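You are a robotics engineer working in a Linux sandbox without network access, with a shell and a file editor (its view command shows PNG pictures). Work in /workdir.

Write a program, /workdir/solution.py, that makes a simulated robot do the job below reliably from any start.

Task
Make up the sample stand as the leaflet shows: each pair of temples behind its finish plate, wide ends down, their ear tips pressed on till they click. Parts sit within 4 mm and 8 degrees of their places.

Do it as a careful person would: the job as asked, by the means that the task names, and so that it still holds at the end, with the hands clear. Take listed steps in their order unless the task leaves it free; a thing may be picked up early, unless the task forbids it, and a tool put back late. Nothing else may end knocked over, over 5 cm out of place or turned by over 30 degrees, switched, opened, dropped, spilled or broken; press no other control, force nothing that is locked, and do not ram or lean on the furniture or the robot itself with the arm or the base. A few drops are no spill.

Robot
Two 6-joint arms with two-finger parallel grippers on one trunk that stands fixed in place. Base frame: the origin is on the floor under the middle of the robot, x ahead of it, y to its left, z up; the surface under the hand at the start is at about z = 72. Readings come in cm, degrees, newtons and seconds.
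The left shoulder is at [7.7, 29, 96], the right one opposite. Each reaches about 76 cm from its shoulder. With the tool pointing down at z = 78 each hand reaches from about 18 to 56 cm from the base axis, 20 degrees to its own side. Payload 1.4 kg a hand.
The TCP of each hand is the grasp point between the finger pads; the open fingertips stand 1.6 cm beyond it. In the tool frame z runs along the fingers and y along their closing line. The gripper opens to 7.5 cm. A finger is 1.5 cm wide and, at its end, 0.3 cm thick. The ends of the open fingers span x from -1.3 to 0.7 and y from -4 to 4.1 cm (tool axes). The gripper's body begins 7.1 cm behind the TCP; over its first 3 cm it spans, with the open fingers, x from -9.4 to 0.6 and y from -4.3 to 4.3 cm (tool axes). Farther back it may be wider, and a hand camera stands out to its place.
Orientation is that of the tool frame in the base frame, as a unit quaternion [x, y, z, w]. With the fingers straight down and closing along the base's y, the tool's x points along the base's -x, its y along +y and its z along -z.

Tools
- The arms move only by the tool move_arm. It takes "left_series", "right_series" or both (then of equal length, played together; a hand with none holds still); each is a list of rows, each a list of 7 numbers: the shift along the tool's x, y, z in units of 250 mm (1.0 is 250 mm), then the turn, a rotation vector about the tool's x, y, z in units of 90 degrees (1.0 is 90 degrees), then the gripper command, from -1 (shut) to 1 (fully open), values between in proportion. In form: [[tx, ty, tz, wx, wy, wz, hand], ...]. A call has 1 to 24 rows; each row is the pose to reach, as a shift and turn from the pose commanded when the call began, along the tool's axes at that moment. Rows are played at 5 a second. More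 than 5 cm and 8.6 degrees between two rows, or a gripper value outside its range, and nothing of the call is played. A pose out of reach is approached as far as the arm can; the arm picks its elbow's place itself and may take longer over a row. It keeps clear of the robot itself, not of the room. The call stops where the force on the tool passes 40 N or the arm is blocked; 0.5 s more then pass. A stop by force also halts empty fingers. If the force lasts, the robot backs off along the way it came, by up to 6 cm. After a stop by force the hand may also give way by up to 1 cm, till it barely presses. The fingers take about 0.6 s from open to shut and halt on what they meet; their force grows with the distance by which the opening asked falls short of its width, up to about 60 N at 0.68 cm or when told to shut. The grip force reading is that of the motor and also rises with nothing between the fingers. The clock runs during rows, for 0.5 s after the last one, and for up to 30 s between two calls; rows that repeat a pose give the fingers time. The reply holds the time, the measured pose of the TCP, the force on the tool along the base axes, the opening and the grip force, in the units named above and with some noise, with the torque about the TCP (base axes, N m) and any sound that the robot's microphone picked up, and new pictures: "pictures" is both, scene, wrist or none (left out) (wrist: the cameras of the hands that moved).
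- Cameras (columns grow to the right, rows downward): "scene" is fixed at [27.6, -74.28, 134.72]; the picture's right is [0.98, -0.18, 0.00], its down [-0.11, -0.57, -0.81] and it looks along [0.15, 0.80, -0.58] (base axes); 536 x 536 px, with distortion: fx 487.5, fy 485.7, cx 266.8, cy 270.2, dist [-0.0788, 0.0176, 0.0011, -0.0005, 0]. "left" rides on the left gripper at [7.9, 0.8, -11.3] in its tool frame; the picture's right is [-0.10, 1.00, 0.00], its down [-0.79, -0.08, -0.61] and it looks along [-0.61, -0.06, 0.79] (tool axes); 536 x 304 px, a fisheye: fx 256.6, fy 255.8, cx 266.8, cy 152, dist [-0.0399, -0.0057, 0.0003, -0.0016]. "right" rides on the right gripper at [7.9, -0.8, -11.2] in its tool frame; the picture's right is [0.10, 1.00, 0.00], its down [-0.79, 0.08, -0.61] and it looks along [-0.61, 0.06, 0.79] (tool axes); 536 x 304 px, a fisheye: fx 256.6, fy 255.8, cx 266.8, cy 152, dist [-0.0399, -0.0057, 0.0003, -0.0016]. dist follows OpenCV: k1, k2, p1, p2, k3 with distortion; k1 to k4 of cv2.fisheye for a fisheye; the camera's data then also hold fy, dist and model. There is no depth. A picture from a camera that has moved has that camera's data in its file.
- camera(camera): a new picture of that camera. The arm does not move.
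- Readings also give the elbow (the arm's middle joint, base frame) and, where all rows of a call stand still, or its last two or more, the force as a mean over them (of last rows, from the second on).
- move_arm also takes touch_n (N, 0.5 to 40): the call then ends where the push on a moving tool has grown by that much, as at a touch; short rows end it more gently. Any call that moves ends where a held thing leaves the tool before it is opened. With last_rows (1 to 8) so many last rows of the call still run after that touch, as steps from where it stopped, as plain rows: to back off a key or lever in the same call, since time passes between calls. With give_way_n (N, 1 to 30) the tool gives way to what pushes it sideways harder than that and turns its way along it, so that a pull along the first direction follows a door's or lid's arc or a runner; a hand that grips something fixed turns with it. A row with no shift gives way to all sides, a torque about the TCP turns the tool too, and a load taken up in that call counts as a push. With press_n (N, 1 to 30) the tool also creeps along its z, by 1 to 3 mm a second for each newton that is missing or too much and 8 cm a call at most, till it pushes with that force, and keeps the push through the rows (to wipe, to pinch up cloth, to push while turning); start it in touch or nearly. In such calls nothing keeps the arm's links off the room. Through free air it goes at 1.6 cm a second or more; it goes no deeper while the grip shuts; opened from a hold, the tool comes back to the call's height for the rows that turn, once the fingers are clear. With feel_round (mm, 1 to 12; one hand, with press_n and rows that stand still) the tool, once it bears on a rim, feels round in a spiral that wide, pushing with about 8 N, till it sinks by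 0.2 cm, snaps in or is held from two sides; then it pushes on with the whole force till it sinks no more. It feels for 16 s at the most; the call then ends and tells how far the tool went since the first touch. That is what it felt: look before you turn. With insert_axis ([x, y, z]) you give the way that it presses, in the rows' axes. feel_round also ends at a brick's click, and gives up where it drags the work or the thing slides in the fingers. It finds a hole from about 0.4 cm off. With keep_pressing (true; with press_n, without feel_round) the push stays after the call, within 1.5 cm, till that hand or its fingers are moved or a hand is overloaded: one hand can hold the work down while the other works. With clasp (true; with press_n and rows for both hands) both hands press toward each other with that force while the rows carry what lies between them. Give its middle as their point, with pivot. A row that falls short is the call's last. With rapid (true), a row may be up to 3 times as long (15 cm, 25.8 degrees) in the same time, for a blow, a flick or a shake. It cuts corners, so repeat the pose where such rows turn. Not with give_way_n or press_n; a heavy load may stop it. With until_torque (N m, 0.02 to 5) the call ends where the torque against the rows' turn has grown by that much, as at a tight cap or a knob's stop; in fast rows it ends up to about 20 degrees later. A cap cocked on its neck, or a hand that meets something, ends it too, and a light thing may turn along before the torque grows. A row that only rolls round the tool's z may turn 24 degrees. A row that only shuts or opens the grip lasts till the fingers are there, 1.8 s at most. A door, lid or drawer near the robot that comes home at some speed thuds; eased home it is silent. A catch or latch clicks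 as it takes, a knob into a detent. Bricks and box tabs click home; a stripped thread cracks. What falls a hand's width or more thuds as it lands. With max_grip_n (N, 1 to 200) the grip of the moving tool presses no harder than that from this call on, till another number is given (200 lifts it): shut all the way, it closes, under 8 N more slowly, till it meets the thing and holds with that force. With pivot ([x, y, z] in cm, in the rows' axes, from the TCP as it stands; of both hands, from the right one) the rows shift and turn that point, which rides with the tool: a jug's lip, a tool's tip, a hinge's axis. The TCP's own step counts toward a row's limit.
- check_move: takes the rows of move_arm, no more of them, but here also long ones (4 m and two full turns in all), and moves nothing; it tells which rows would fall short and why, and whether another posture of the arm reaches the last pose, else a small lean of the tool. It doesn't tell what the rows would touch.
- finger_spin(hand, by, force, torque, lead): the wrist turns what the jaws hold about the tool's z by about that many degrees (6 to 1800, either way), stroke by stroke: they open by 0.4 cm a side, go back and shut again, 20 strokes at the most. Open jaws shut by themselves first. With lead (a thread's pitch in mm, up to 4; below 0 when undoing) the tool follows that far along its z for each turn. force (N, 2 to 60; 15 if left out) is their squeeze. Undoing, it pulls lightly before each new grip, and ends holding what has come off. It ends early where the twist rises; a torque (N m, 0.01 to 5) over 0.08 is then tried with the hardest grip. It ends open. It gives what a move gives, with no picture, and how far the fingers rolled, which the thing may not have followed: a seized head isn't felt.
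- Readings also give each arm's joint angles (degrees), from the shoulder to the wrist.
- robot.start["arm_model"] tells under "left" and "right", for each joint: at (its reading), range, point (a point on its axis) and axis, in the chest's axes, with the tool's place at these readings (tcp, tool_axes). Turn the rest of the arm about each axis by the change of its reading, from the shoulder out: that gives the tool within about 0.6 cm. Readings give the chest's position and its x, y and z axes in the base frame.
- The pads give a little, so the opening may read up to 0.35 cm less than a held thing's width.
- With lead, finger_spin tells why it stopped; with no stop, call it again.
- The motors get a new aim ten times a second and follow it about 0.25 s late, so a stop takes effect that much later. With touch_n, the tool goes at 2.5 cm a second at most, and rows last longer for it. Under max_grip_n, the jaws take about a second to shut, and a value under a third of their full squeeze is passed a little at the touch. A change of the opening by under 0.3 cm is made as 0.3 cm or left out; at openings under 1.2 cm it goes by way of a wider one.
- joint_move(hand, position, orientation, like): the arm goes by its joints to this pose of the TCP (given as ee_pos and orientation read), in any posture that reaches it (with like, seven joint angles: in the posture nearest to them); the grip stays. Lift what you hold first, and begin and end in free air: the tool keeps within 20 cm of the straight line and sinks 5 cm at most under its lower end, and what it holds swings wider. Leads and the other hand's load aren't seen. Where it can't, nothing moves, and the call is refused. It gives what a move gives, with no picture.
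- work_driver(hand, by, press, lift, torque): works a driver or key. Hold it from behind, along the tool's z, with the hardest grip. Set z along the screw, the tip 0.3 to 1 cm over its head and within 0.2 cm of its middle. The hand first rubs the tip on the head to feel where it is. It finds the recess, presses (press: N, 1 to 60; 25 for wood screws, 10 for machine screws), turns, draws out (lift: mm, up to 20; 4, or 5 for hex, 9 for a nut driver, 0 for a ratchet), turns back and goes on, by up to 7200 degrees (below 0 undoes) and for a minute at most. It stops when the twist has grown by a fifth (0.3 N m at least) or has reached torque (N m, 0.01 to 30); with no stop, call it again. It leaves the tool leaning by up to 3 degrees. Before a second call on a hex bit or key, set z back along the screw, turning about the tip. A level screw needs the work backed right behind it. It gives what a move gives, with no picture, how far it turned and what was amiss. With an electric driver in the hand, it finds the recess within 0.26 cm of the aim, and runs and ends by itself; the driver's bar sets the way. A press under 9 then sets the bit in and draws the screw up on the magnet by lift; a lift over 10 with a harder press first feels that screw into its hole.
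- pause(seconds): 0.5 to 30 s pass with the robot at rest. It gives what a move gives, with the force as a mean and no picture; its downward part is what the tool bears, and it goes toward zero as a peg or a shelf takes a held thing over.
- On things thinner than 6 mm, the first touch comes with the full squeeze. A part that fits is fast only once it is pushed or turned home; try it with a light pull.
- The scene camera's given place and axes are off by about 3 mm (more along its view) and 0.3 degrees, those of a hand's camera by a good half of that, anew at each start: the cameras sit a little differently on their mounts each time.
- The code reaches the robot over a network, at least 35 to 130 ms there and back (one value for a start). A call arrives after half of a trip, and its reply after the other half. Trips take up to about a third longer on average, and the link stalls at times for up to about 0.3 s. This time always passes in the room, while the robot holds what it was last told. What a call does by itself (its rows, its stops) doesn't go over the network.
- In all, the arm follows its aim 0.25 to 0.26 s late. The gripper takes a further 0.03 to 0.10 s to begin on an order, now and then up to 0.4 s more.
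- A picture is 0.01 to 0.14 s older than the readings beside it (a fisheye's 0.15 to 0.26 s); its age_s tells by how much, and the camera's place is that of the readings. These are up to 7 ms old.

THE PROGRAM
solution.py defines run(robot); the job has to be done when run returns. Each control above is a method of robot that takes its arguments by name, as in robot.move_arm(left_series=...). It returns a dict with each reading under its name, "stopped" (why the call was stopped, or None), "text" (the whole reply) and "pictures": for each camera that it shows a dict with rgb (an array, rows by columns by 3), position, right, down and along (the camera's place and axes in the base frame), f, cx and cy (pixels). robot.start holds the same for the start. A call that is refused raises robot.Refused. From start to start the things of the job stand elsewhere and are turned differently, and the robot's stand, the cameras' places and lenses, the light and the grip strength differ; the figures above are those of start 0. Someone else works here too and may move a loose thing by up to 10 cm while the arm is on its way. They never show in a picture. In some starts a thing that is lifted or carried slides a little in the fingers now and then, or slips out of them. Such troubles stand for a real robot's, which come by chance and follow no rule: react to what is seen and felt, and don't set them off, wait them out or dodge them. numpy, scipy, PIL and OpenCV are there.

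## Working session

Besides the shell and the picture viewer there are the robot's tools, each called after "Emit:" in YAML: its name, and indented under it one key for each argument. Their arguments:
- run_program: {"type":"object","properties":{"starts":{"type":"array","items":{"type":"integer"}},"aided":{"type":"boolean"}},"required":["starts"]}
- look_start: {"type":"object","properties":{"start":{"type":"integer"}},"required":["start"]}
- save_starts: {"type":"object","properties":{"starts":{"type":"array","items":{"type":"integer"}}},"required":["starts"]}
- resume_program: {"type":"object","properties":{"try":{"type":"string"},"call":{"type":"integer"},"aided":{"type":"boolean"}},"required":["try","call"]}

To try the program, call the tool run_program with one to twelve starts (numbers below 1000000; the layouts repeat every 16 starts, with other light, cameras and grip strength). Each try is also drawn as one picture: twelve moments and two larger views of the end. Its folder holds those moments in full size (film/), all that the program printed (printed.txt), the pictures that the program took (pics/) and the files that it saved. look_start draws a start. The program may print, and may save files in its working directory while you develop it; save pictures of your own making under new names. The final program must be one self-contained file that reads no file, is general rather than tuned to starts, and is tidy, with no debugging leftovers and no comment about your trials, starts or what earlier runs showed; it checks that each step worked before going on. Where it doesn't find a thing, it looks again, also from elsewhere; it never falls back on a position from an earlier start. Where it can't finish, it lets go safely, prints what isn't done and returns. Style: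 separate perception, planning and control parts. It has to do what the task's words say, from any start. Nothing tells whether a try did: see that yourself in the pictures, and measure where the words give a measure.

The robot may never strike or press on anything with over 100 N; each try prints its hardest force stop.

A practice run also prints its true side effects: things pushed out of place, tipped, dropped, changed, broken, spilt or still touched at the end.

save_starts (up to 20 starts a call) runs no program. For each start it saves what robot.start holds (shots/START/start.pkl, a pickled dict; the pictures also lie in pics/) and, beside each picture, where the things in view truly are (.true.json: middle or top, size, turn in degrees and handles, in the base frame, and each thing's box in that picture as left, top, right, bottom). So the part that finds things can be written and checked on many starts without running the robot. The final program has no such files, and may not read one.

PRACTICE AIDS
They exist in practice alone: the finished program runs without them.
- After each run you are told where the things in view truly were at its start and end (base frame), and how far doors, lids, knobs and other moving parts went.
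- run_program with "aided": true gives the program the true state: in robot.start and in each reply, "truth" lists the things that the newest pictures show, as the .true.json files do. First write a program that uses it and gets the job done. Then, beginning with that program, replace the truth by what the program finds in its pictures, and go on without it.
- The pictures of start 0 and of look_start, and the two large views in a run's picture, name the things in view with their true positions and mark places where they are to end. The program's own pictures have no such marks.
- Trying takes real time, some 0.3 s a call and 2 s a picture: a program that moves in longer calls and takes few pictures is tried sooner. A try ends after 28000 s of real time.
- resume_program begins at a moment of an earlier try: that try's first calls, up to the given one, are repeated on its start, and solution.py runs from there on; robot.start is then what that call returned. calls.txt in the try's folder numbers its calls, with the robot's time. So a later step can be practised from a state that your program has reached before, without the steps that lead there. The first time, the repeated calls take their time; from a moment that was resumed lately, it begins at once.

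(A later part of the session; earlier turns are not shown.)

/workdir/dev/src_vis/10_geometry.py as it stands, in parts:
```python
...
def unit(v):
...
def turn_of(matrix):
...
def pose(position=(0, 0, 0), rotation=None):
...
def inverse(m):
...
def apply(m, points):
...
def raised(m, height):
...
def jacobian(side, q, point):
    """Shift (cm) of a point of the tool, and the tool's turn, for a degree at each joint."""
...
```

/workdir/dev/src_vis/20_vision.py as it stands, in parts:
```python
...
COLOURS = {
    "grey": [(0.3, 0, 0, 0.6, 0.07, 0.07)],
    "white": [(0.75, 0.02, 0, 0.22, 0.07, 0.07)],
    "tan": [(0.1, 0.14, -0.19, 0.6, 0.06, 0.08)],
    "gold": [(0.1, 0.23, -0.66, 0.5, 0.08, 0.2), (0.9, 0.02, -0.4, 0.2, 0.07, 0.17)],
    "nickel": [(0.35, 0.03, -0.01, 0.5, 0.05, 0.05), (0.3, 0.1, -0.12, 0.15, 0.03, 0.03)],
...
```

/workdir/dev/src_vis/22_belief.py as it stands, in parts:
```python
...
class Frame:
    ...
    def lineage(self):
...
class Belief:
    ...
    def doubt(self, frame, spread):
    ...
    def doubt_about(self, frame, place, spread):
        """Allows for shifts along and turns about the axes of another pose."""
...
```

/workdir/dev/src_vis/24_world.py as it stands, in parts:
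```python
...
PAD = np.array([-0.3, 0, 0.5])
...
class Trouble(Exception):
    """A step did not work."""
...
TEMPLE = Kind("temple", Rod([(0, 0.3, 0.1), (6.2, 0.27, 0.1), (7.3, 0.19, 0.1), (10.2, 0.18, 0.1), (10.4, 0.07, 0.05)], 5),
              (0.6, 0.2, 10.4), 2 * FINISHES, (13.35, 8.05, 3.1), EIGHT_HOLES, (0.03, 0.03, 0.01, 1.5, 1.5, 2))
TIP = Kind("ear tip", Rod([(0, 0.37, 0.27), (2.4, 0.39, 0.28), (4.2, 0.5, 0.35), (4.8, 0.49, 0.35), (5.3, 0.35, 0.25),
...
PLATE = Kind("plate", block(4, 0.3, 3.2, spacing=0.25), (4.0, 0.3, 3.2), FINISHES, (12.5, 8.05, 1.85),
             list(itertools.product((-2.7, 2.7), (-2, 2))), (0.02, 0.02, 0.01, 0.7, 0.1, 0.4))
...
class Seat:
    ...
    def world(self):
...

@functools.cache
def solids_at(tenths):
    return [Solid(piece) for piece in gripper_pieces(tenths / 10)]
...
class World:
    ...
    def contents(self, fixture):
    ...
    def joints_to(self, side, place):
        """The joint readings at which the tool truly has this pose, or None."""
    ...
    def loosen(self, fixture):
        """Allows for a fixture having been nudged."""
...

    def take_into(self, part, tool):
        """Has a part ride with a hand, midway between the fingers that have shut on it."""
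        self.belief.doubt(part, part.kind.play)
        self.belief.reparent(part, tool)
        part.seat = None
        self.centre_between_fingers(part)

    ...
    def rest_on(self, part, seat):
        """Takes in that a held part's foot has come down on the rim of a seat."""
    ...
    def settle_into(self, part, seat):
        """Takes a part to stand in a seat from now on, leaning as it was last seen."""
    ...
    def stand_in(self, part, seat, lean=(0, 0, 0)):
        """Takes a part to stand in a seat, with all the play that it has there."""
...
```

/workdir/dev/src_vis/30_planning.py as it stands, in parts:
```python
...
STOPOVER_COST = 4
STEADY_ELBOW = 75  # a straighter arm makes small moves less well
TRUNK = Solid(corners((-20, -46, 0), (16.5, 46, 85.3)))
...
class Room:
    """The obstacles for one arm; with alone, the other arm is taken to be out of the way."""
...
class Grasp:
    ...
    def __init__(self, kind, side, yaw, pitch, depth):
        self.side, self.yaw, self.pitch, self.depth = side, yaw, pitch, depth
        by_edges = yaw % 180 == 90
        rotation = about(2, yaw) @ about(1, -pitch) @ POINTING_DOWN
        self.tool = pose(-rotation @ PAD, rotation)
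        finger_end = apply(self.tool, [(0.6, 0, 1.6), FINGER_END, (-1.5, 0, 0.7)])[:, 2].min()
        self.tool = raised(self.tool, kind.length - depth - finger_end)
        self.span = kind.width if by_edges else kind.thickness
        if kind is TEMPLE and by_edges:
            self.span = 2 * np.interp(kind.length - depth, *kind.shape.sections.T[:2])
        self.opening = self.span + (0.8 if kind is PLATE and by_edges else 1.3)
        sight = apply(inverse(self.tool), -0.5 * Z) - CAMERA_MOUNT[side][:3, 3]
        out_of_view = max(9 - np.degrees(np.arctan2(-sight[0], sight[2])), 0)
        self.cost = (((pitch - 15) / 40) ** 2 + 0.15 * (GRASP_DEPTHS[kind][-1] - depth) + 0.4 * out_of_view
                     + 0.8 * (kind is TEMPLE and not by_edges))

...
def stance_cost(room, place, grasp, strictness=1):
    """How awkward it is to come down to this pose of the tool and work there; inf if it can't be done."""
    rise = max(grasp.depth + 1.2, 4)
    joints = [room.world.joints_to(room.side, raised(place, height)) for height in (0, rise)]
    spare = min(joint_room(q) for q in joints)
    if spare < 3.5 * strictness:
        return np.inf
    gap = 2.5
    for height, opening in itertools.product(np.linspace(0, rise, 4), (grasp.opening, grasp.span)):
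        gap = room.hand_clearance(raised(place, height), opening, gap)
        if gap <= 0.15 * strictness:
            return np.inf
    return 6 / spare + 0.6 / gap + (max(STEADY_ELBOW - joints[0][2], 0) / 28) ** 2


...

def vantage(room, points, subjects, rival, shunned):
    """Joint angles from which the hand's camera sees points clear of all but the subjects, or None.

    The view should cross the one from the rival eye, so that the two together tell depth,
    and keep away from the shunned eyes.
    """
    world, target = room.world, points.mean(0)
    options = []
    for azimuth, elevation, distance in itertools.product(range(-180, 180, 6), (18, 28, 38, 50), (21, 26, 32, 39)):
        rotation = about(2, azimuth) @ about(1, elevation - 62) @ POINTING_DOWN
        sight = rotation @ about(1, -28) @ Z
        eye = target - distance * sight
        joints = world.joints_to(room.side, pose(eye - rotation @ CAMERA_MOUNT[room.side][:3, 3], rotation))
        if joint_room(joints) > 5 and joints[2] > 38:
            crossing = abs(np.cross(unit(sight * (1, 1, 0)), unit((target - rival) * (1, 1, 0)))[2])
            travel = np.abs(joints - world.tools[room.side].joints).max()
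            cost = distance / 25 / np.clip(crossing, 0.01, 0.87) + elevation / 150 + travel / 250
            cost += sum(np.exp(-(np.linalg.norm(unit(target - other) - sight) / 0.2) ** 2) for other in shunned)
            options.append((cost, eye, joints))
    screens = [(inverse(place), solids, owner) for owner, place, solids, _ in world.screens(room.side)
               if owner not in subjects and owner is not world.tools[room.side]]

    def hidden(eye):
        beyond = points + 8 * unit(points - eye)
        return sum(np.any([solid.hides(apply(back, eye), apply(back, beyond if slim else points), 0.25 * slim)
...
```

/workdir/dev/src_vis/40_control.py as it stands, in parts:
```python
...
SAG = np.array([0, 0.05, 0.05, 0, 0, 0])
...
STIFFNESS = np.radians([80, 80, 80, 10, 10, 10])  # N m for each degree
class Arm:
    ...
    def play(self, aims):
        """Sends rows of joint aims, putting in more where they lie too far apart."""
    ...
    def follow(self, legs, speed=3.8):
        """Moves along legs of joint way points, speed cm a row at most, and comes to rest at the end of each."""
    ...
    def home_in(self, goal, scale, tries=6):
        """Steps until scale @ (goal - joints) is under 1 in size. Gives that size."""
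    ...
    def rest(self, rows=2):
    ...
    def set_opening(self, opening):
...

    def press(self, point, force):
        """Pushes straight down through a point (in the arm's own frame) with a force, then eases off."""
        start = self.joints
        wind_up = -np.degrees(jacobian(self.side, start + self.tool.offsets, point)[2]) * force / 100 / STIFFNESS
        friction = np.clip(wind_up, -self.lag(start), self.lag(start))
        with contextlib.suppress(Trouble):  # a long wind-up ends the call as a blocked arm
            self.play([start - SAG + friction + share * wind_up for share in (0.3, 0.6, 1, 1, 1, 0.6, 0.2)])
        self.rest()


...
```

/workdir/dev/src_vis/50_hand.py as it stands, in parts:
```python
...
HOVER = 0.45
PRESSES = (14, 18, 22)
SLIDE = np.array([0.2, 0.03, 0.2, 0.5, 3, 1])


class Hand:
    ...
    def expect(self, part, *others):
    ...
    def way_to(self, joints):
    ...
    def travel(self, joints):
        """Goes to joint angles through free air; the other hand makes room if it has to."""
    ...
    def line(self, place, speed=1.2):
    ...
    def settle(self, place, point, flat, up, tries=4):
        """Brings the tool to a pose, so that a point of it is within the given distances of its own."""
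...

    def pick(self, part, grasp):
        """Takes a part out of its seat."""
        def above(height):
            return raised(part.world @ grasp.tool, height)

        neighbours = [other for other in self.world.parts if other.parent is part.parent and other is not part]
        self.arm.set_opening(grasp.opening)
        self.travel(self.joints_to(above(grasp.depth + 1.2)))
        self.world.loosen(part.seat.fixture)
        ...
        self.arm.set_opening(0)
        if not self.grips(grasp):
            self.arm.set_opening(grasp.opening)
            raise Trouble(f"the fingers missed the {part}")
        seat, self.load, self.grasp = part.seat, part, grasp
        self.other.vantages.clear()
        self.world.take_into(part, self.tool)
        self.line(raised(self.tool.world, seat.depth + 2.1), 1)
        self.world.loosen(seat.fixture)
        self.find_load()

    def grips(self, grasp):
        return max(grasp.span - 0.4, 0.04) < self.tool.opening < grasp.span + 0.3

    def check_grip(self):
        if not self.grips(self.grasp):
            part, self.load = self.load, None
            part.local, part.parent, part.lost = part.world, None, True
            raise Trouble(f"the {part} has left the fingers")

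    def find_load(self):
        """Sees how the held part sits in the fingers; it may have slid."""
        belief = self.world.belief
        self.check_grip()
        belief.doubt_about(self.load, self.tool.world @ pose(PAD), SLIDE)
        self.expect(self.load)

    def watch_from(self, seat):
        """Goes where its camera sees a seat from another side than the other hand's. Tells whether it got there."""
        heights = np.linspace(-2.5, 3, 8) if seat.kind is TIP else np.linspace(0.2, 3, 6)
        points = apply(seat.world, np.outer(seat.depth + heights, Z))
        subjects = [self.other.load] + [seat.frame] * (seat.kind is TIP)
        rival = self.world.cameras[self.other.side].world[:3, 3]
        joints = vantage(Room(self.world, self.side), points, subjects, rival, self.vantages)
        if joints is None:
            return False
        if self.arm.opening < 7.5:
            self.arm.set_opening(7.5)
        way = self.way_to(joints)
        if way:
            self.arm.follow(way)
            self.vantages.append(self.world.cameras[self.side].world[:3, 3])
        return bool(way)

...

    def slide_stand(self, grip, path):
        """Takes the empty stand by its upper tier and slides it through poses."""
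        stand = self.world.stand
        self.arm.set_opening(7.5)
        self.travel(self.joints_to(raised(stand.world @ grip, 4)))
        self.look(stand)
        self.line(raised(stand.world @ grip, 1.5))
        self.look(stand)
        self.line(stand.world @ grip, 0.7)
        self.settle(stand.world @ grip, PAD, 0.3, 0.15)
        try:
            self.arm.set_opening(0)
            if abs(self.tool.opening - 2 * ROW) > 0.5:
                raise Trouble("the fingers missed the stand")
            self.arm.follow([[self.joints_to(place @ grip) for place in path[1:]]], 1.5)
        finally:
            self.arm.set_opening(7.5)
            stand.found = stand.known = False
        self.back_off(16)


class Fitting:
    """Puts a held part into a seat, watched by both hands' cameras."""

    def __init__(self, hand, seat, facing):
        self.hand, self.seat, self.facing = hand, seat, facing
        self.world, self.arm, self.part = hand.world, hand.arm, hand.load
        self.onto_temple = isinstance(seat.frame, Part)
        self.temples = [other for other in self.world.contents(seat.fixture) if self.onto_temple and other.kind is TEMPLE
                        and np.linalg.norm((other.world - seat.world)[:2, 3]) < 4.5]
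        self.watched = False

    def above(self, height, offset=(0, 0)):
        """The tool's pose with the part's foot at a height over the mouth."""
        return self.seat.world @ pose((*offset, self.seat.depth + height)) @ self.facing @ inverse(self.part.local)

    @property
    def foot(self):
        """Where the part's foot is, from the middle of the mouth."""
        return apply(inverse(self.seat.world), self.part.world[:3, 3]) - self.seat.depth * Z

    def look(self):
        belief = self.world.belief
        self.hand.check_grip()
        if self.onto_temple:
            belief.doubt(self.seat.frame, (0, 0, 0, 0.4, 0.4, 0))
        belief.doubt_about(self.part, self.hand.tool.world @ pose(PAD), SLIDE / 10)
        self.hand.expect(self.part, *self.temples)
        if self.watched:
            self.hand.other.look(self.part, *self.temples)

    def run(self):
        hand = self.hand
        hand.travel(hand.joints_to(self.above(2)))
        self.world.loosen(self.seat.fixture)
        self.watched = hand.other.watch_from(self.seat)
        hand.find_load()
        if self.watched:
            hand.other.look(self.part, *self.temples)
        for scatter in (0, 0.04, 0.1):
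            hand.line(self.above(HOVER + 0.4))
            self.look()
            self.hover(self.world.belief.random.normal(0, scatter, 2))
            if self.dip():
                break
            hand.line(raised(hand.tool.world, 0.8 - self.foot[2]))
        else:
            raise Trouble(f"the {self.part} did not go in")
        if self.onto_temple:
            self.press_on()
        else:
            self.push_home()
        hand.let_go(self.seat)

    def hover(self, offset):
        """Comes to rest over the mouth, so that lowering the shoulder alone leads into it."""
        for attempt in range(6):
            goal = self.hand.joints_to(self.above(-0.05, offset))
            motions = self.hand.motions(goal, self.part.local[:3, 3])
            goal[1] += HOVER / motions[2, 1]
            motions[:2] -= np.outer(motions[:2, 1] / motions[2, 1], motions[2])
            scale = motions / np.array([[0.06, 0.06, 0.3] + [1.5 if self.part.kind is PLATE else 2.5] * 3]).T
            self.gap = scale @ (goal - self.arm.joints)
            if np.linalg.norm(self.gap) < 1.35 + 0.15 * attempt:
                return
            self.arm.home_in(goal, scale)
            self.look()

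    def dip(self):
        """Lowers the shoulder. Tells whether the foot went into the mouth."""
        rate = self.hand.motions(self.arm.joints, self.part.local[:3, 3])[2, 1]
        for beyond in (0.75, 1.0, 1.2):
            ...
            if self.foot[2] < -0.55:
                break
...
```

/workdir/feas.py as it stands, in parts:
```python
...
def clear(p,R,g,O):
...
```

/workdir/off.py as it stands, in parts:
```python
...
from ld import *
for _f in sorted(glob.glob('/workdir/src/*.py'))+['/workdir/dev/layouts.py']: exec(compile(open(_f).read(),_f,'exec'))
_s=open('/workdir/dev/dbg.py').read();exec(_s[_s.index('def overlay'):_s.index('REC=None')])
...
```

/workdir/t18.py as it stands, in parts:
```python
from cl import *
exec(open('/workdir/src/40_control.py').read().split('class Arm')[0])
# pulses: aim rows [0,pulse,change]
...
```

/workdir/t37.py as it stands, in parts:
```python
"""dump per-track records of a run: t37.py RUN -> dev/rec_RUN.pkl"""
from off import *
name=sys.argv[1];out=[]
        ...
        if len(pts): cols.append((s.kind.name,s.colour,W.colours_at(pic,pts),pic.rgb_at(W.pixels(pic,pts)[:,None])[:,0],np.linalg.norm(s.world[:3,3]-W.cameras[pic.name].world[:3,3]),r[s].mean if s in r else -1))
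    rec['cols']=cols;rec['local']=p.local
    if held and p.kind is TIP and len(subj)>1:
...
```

```bash
cd /workdir
sed -i "s/    rec\['cols'\]=cols/    rec['cols']=cols;rec['local']=p.local/" t37.py
mkdir -p dev/src_vis && cp src/* dev/src_vis/ && sed 's#/workdir/src/\*.py#/workdir/dev/src_vis/*.py#' off.py > off_vis.py && sed 's/from off import/from off_vis import/' t37.py > t37v.py
( (for s in 64 65 67 68 70 72 74 75 77 78 79; do echo 027_start$s; done | xargs -P2 -n1 python t37v.py); mkdir -p dev/r2; mv dev/rec_027* dev/r2 ) > /tmp/t37.log 2>&1 &
sleep 1
python - <<'EOF'
def sub(p,*pairs):
    s=open(p).read()
    for a,b in zip(pairs[::2],pairs[1::2]):
        assert s.count(a)==1,(p,a,s.count(a));s=s.replace(a,b)
    open(p,'w').write(s)
sub('src/24_world.py',"(0.03, 0.03, 0.01, 1.5, 1.5, 2))","(0.03, 0.03, 0.01, 1.8, 0.4, 2))")
sub('src/30_planning.py',
"+ 0.8 * (kind is TEMPLE and not by_edges))","+ 0.8 * (kind is not PLATE and not by_edges))",
"    return 6 / spare + 0.6 / gap + (max(STEADY_ELBOW - joints[0][2], 0) / 28) ** 2",
"    straightness = np.maximum(ELBOW_BENDS - min(q[2] for q in joints), 0) / (28, 8)\n    return 6 / spare + 0.6 / gap + straightness @ straightness",
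"STEADY_ELBOW = 75  # a straighter arm makes small moves less well",
"ELBOW_BENDS = np.array([75, 44])  # a straighter arm makes small moves less well, and then runs out of reach",
"def vantage(room, points, subjects, rival, shunned):","def vantage(room, points, subjects, rival, row, shunned):",
"""    The view should cross the one from the rival eye, so that the two together tell depth,
    and keep away from the shunned eyes.""","""    The view should cross the one from the rival eye, so that the two together tell depth, meet the
    row's direction at a slant, so that thin parts show well, and keep away from the shunned eyes.""",
"""            crossing = abs(np.cross(unit(sight * (1, 1, 0)), unit((target - rival) * (1, 1, 0)))[2])
""","""            level = unit(sight * (1, 1, 0))
            crossing = abs(np.cross(level, unit((target - rival) * (1, 1, 0)))[2])
""",
"cost = distance / 25 / np.clip(crossing, 0.01, 0.87) + elevation / 150 + travel / 250",
"cost = distance / 25 / np.clip(crossing, 0.01, 0.75) + 5 * (abs(level @ row) - 0.72) ** 2 + elevation / 150 + travel / 250")
sub('src/40_control.py',
'''    def press(self, point, force):
        """Pushes straight down through a point (in the arm's own frame) with a force, then eases off."""
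        start = self.joints
        wind_up = -np.degrees(jacobian(self.side, start + self.tool.offsets, point)[2]) * force / 100 / STIFFNESS
        friction = np.clip(wind_up, -self.lag(start), self.lag(start))
        with contextlib.suppress(Trouble):  # a long wind-up ends the call as a blocked arm
            self.play([start - SAG + friction + share * wind_up for share in (0.3, 0.6, 1, 1, 1, 0.6, 0.2)])
        self.rest()
''','''    def press(self, point, loads):
        """Pushes at a point with one load after another: force (N), then torque (N m)."""
        start, lag = self.joints, self.lag(self.joints)
        levers = jacobian(self.side, start + self.tool.offsets, apply(inverse(self.tool.parent.world), point))
        levers[:3] = np.degrees(levers[:3]) / 100
        wind_ups = np.asarray(loads) @ levers / STIFFNESS
        with contextlib.suppress(Trouble):  # a long wind-up ends the call as a blocked arm
            self.play(start - SAG + wind_ups + np.clip(2 * wind_ups, -lag, lag))
        self.rest()
''')
s=open('src/50_hand.py').read()
a=s.index("    def pick(self, part, grasp):");b=s.index("    def grips(self, grasp):")
s=s[:a]+'''    def approach(self, part, grasp):
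        """Comes over a part with the fingers ready for it."""
        self.arm.set_opening(grasp.opening)
        self.travel(self.joints_to(raised(part.world @ grasp.tool, grasp.depth + 1.2)))
        neighbours = self.world.expect_changes_at(part.seat)
        self.expect(part, *neighbours)
        self.settle(raised(part.world @ grasp.tool, grasp.depth + 0.9), PAD, 0.15, 0.5)
        self.expect(part, *neighbours)

    def grip(self, part, grasp):
        """Brings the fingers around a part and shuts them."""
        self.line(part.world @ grasp.tool)
        for _ in range(4):
            self.expect(part)
            miss = np.abs(apply(inverse(part.world), apply(self.tool.world, PAD)) - apply(grasp.tool, PAD))
            if (miss < (0.15, 0.15, 0.22)).all():
                break
            self.settle(part.world @ grasp.tool, PAD, 0.08, 0.15)
        self.arm.set_opening(0)
        if not self.grips(grasp):
            self.arm.set_opening(grasp.opening)
            raise Trouble(f"the fingers missed the {part}")
        self.load, self.grasp = part, grasp
        self.world.take_into(part, self.tool)

    def pick(self, part, grasp):
        """Takes a part out of its seat."""
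        seat = part.seat
        self.approach(part, grasp)
        self.grip(part, grasp)
        self.other.vantages.clear()
        self.line(raised(self.tool.world, seat.depth + 2.1), 1)
        self.world.loosen(seat.fixture)
        self.find_load()

'''+s[b:]
a=s.index("    def watch_from(self, seat):");b=s.index("    def slide_stand(")
s=s[:a]+'''    def watch(self, points, subjects, rival, row):
        """Goes where its camera sees points from another side than a rival eye. Tells whether it got there."""
        joints = vantage(Room(self.world, self.side), points, subjects, rival, row, self.vantages)
        if joints is None:
            return False
        if self.arm.opening < 7.5:
            self.arm.set_opening(7.5)
        way = self.way_to(joints)
        if way:
            self.arm.follow(way)
            self.vantages.append(self.world.cameras[self.side].world[:3, 3])
        return bool(way)

    def let_go(self, seat):
        self.arm.set_opening(self.grasp.opening)
        self.world.settle_into(self.load, seat)
        self.load = None
        self.world.loosen(seat.fixture)

    def leave(self, part):
        """Rises from a part that it has let go, and makes sure that this stays."""
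        self.line(raised(self.tool.world, self.grasp.depth + 1.2))
        self.expect(part, *[frame for frame in part.lineage()[1:] if isinstance(frame, Part)])

'''+s[b:]
a=s.index("class Fitting:")
s=s[:a]+'''class Fitting:
    """Puts a held part into a seat, watched by both hands' cameras."""

    def __init__(self, hand, seat, facing):
        self.hand, self.seat, self.facing = hand, seat, facing
        self.world, self.arm, self.part = hand.world, hand.arm, hand.load
        self.temple = seat.frame if isinstance(seat.frame, Part) else None
        self.neighbours, self.watched = [], False

    def above(self, height, offset=(0, 0)):
        """The tool's pose with the part's foot at a height over the mouth."""
        return self.seat.world @ pose((*offset, self.seat.depth + height)) @ self.facing @ inverse(self.part.local)

    @property
    def foot(self):
        """Where the part's foot is, from the middle of the mouth."""
        return apply(inverse(self.seat.world), self.part.world[:3, 3]) - self.seat.depth * Z

    def call_watcher(self):
        """Has the other hand come and watch the seat."""
        seat, hand = self.seat, self.hand
        heights = np.linspace(-2.5, 3, 8) if self.temple else np.linspace(0.2, 3, 6)
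        points = apply(seat.world, np.outer(seat.depth + heights, Z))
        rival = self.world.cameras[hand.side].world[:3, 3]
        self.watched = hand.other.watch(points, [self.part, self.temple], rival, seat.world[:3, 0])

    def look(self, slide=0.1):
        """Looks with both cameras; the part may have slid by a share of what it can, and a temple may have given way."""
        if self.temple:
            self.world.belief.doubt(self.temple, (0, 0, 0, 0.4, 0.3, 0))
        if self.hand.load:
            self.hand.allow_for_slide(slide)
        self.hand.expect(self.part, *self.neighbours)
        if self.watched:
            self.hand.other.look(self.part, *self.neighbours)

    def run(self):
        hand = self.hand
        hand.travel(hand.joints_to(self.above(2)))
        self.call_watcher()
        self.neighbours = self.world.expect_changes_at(self.seat)
        self.look(1)
        for scatter in (0, 0.04, 0.1):
            hand.line(self.above(HOVER + 0.4))
            self.look()
            self.hover(self.world.belief.random.normal(0, scatter, 2))
            if self.dip():
                break
            if self.foot[2] < -0.6:
                raise Trouble(f"the {self.part} went past its place")
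            hand.line(raised(hand.tool.world, 0.8 - self.foot[2]))
        else:
            raise Trouble(f"the {self.part} did not go in")
        if self.temple:
            self.press_on()
            self.leave_upright()
        else:
            self.push_home()
            hand.let_go(self.seat)
        hand.leave(self.part)

    def hover(self, offset):
        """Comes to rest over the mouth, so that lowering the shoulder alone leads into it."""
        for attempt in range(6):
            goal = self.hand.joints_to(self.above(-0.05, offset))
            motions = self.hand.motions(goal, self.part.local[:3, 3])
            goal[1] += HOVER / motions[2, 1]
            motions[:2] -= np.outer(motions[:2, 1] / motions[2, 1], motions[2])
            scale = motions / np.array([[0.06, 0.06, 0.3] + [1.5 if self.part.kind is PLATE else 2.5] * 3]).T
            if np.linalg.norm(scale @ (goal - self.arm.joints)) < 1.35 + 0.15 * attempt:
                return
            self.arm.home_in(goal, scale)
            self.look()

    def dip(self):
        """Lowers the shoulder, and wiggles a plate that stays on the rim. Tells whether the foot went into the mouth."""
        rate = self.hand.motions(self.arm.joints, self.part.local[:3, 3])[2, 1]
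        for beyond in (0.75, 1.0, 1.2):
            self.arm.follow([[self.arm.joints - np.eye(6)[1] * (self.foot[2] + beyond) / rate]])
            if self.foot[2] < -0.55:
                break
        if self.part.kind is PLATE and self.foot[2] > -0.45:
            self.arm.press(self.part.world[:3, 3], WIGGLE)
        self.look()
        if self.foot[2] < -0.35:
            return np.linalg.norm(self.foot[:2]) < 0.3
        if not self.temple:
            self.world.rest_on(self.part, self.seat)
        return False

    def push_home(self):
        for beyond in (0.1, 0.6, 1.0):
            self.hand.line(self.above(-self.seat.depth - beyond), 0.7)
            self.look()
            if self.foot[2] < min(0.3 + 0.3 * beyond - self.seat.depth, -0.5):
                return
        raise Trouble(f"the {self.part} does not go home")

    def upright(self, rise):
        """The tool's pose with the held ear tip at a height over its place on an upright temple."""
        return raised(self.temple.seat.world @ self.seat.local @ self.facing @ inverse(self.part.local), rise)

    def press_on(self):
        """Brings the temple upright by the held ear tip, and presses that on till it clicks."""
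        hand, temple, tip = self.hand, self.temple, self.part
        self.arm.sounds.clear()
        hand.line(self.above(-1.3), 0.6)
        self.look()
        if np.linalg.norm(self.foot[:2]) > 0.27:
            raise Trouble(f"the {tip} missed its temple")
        hand.line(self.upright(0.5), 0.5)
        hand.settle(self.upright(0.4), tip.local[:3, 3], 0.1, 0.3, 3)
        hand.line(self.upright(-1.1), 0.5)
        if (hand.tool.world - self.upright(0))[2, 3] < -0.5:
            raise Trouble(f"the {tip} went past its temple")
        for force in PRESSES:
            if "snap" not in "".join(self.arm.sounds):
                self.arm.press(temple.world[:3, 3], np.outer((0.3, 0.6, 1, 1, 1, 0.6, 0.2), (0, 0, -force, 0, 0, 0)))
        if "snap" not in "".join(self.arm.sounds):
            raise Trouble(f"the {tip} did not click")

    def leave_upright(self):
        """Lets go of a pressed-on ear tip with its temple upright; from a slant that would lean over in its slot."""
        hand, tip = self.hand, self.part
        for attempt in range(3):
            if attempt:
                hand.grip(tip, hand.grasp)
            try:
                self.centre_tip()
            finally:
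                hand.let_go(self.seat)
            self.world.stand_in(self.temple, self.temple.seat)
            self.look()
            if lean_of(self.temple) < UPRIGHT:
                return

    def centre_tip(self):
        """Moves the held ear tip right over its temple's foot."""
        tip, slot = self.part, self.temple.seat
        middle = apply(tip.local, tip.kind.length / 2 * Z)
        for _ in range(4):
            self.hand.settle(self.upright(0.05), middle, 0.05, 0.2)
            self.world.stand_in(self.temple, slot)
            self.look()
            if (np.abs(apply(inverse(slot.world) @ self.hand.tool.world, middle)[:2]) < (0.15, 0.07)).all():
                return
'''
s=s.replace('''    def check_grip(self):
        if not self.grips(self.grasp):
            part, self.load = self.load, None
            part.local, part.parent, part.lost = part.world, None, True
            raise Trouble(f"the {part} has left the fingers")

    def find_load(self):
        """Sees how the held part sits in the fingers; it may have slid."""
        belief = self.world.belief
        self.check_grip()
        belief.doubt_about(self.load, self.tool.world @ pose(PAD), SLIDE)
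        self.expect(self.load)
''','''    def check_grip(self):
        if not self.grips(self.grasp):
            part, self.load = self.load, None
            part.local, part.parent, part.lost = part.world, None, True
            raise Trouble(f"the {part} has left the fingers")

    def allow_for_slide(self, share):
        self.check_grip()
        self.world.belief.doubt_about(self.load, self.tool.world @ pose(PAD), share * SLIDE)
''').replace('''        self.world.loosen(seat.fixture)
        self.find_load()
''','''        self.world.loosen(seat.fixture)
        self.allow_for_slide(1)
        self.expect(part)
''').replace('''SLIDE = np.array([0.2, 0.03, 0.2, 0.5, 3, 1])
''','''WIGGLE = [(1.2 * np.cos(k), 1.2 * np.sin(k), -min(2 + k / 2, 5, 12 - k / 2), 0, 0, 0.15 * np.sin(1.7 * k)) for k in range(22)]
SLIDE = np.array([0.15, 0.03, 0.15, 0.5, 3, 1])
UPRIGHT = 1.2
''')
open('src/50_hand.py','w').write(s)
sub('src/24_world.py','''    def take_into(self, part, tool):''','''    def expect_changes_at(self, seat):
        """Allows for what may have happened around a seat since it was last seen. Gives the parts there."""
        self.loosen(seat.fixture)
        near = [part for part in self.contents(seat.fixture) if np.linalg.norm((part.world - seat.world)[:2, 3]) < 5.8]
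        for part in near:
            self.stand_in(part, part.seat, turn_of(part.local) / 2)
        return sorted(near, key=lambda part: np.linalg.norm((part.world - seat.world)[:2, 3]))

    def take_into(self, part, tool):''',
'''@functools.cache
def solids_at''','''def lean_of(part):
    return np.linalg.norm(turn_of(part.local)[:2])


@functools.cache
def solids_at''')
EOF
grep -n "subjects\[0\]\|dict.fromkeys" src/*.py
```

```text
src/24_world.py:239:        support = self.fit(picture, list(dict.fromkeys([*self.landmarks(), *subjects])), widths)
src/26_search.py:129:    fits = [colour_fit(world, picture, part) or dict.fromkeys(names, 0.1) for part in parts]
src/50_hand.py:36:            return self.world.track(self.picture(), subjects).get(subjects[0])
src/50_hand.py:39:            return self.world.track(self.picture(), subjects, (30, 10, 3)).get(subjects[0])
```

```bash
cd /workdir && ls && wc -l src/*.py dev/dbg.py dev/mode.py sim.py && cat mk.sh && cat /tmp/t37.log | tail -5; ps aux | grep python | head
```

```text
__pycache__
an3.py
cam0.py
cl.py
dev
dq.pkl
fake.py
feas.py
fin.py
fit1.py
fit2.py
kin0.py
lay.py
ld.py
lib.py
mk.sh
mont.py
off.py
off_vis.py
ov.py
pics
runs
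sh.sh
shots
sim.py
solution.py
src
start0
t1.py
t10.py
t11.py
t12.py
t13.py
t14.py
t15.py
t16.py
t17.py
t18.py
t19.py
t2.py
t20.py
t21.py
t22.py
t23.py
t24.py
t25.py
t26.py
t27.py
t28.py
t29.py
t3.py
t30.py
t31.py
t32.py
t33.py
t34.py
t35.py
t36.py
t37.py
t37v.py
t38.py
t39.py
t4.py
t40.py
t41.py
t42.py
t5.py
t6.py
t7.py
t8.py
t9.py
tr.py
trk0.py
v
   154 src/10_geometry.py
   288 src/20_vision.py
   167 src/22_belief.py
   289 src/24_world.py
   195 src/26_search.py
   317 src/30_planning.py
   163 src/40_control.py
   334 src/50_hand.py
   177 src/60_job.py
   119 dev/dbg.py
    13 dev/mode.py
    65 sim.py
  2281 total
#!/bin/bash
# ./mk.sh [final | RUN N]; dev/mode.py (if present) is appended to dev builds
cd /workdir
if [ "$1" = final ]; then cat src/*.py > solution.py
elif [ -n "$1" ]; then (cat src/*.py; echo "REPLAY=('$(ls -d /workdir/runs/$1*|head -1)/log.pkl',$2)"; cat dev/dbg.py dev/mode.py 2>/dev/null) > solution.py
else cat src/*.py dev/dbg.py dev/mode.py > solution.py 2>/dev/null; fi
python -m py_compile solution.py
agent     7514  0.0  0.0   3528  2376 ?        S    01:47   0:00 xargs -P2 -n1 python t37v.py
agent     7543  0.0  0.0   4320  2644 ?        S    01:49   0:00 grep python
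```

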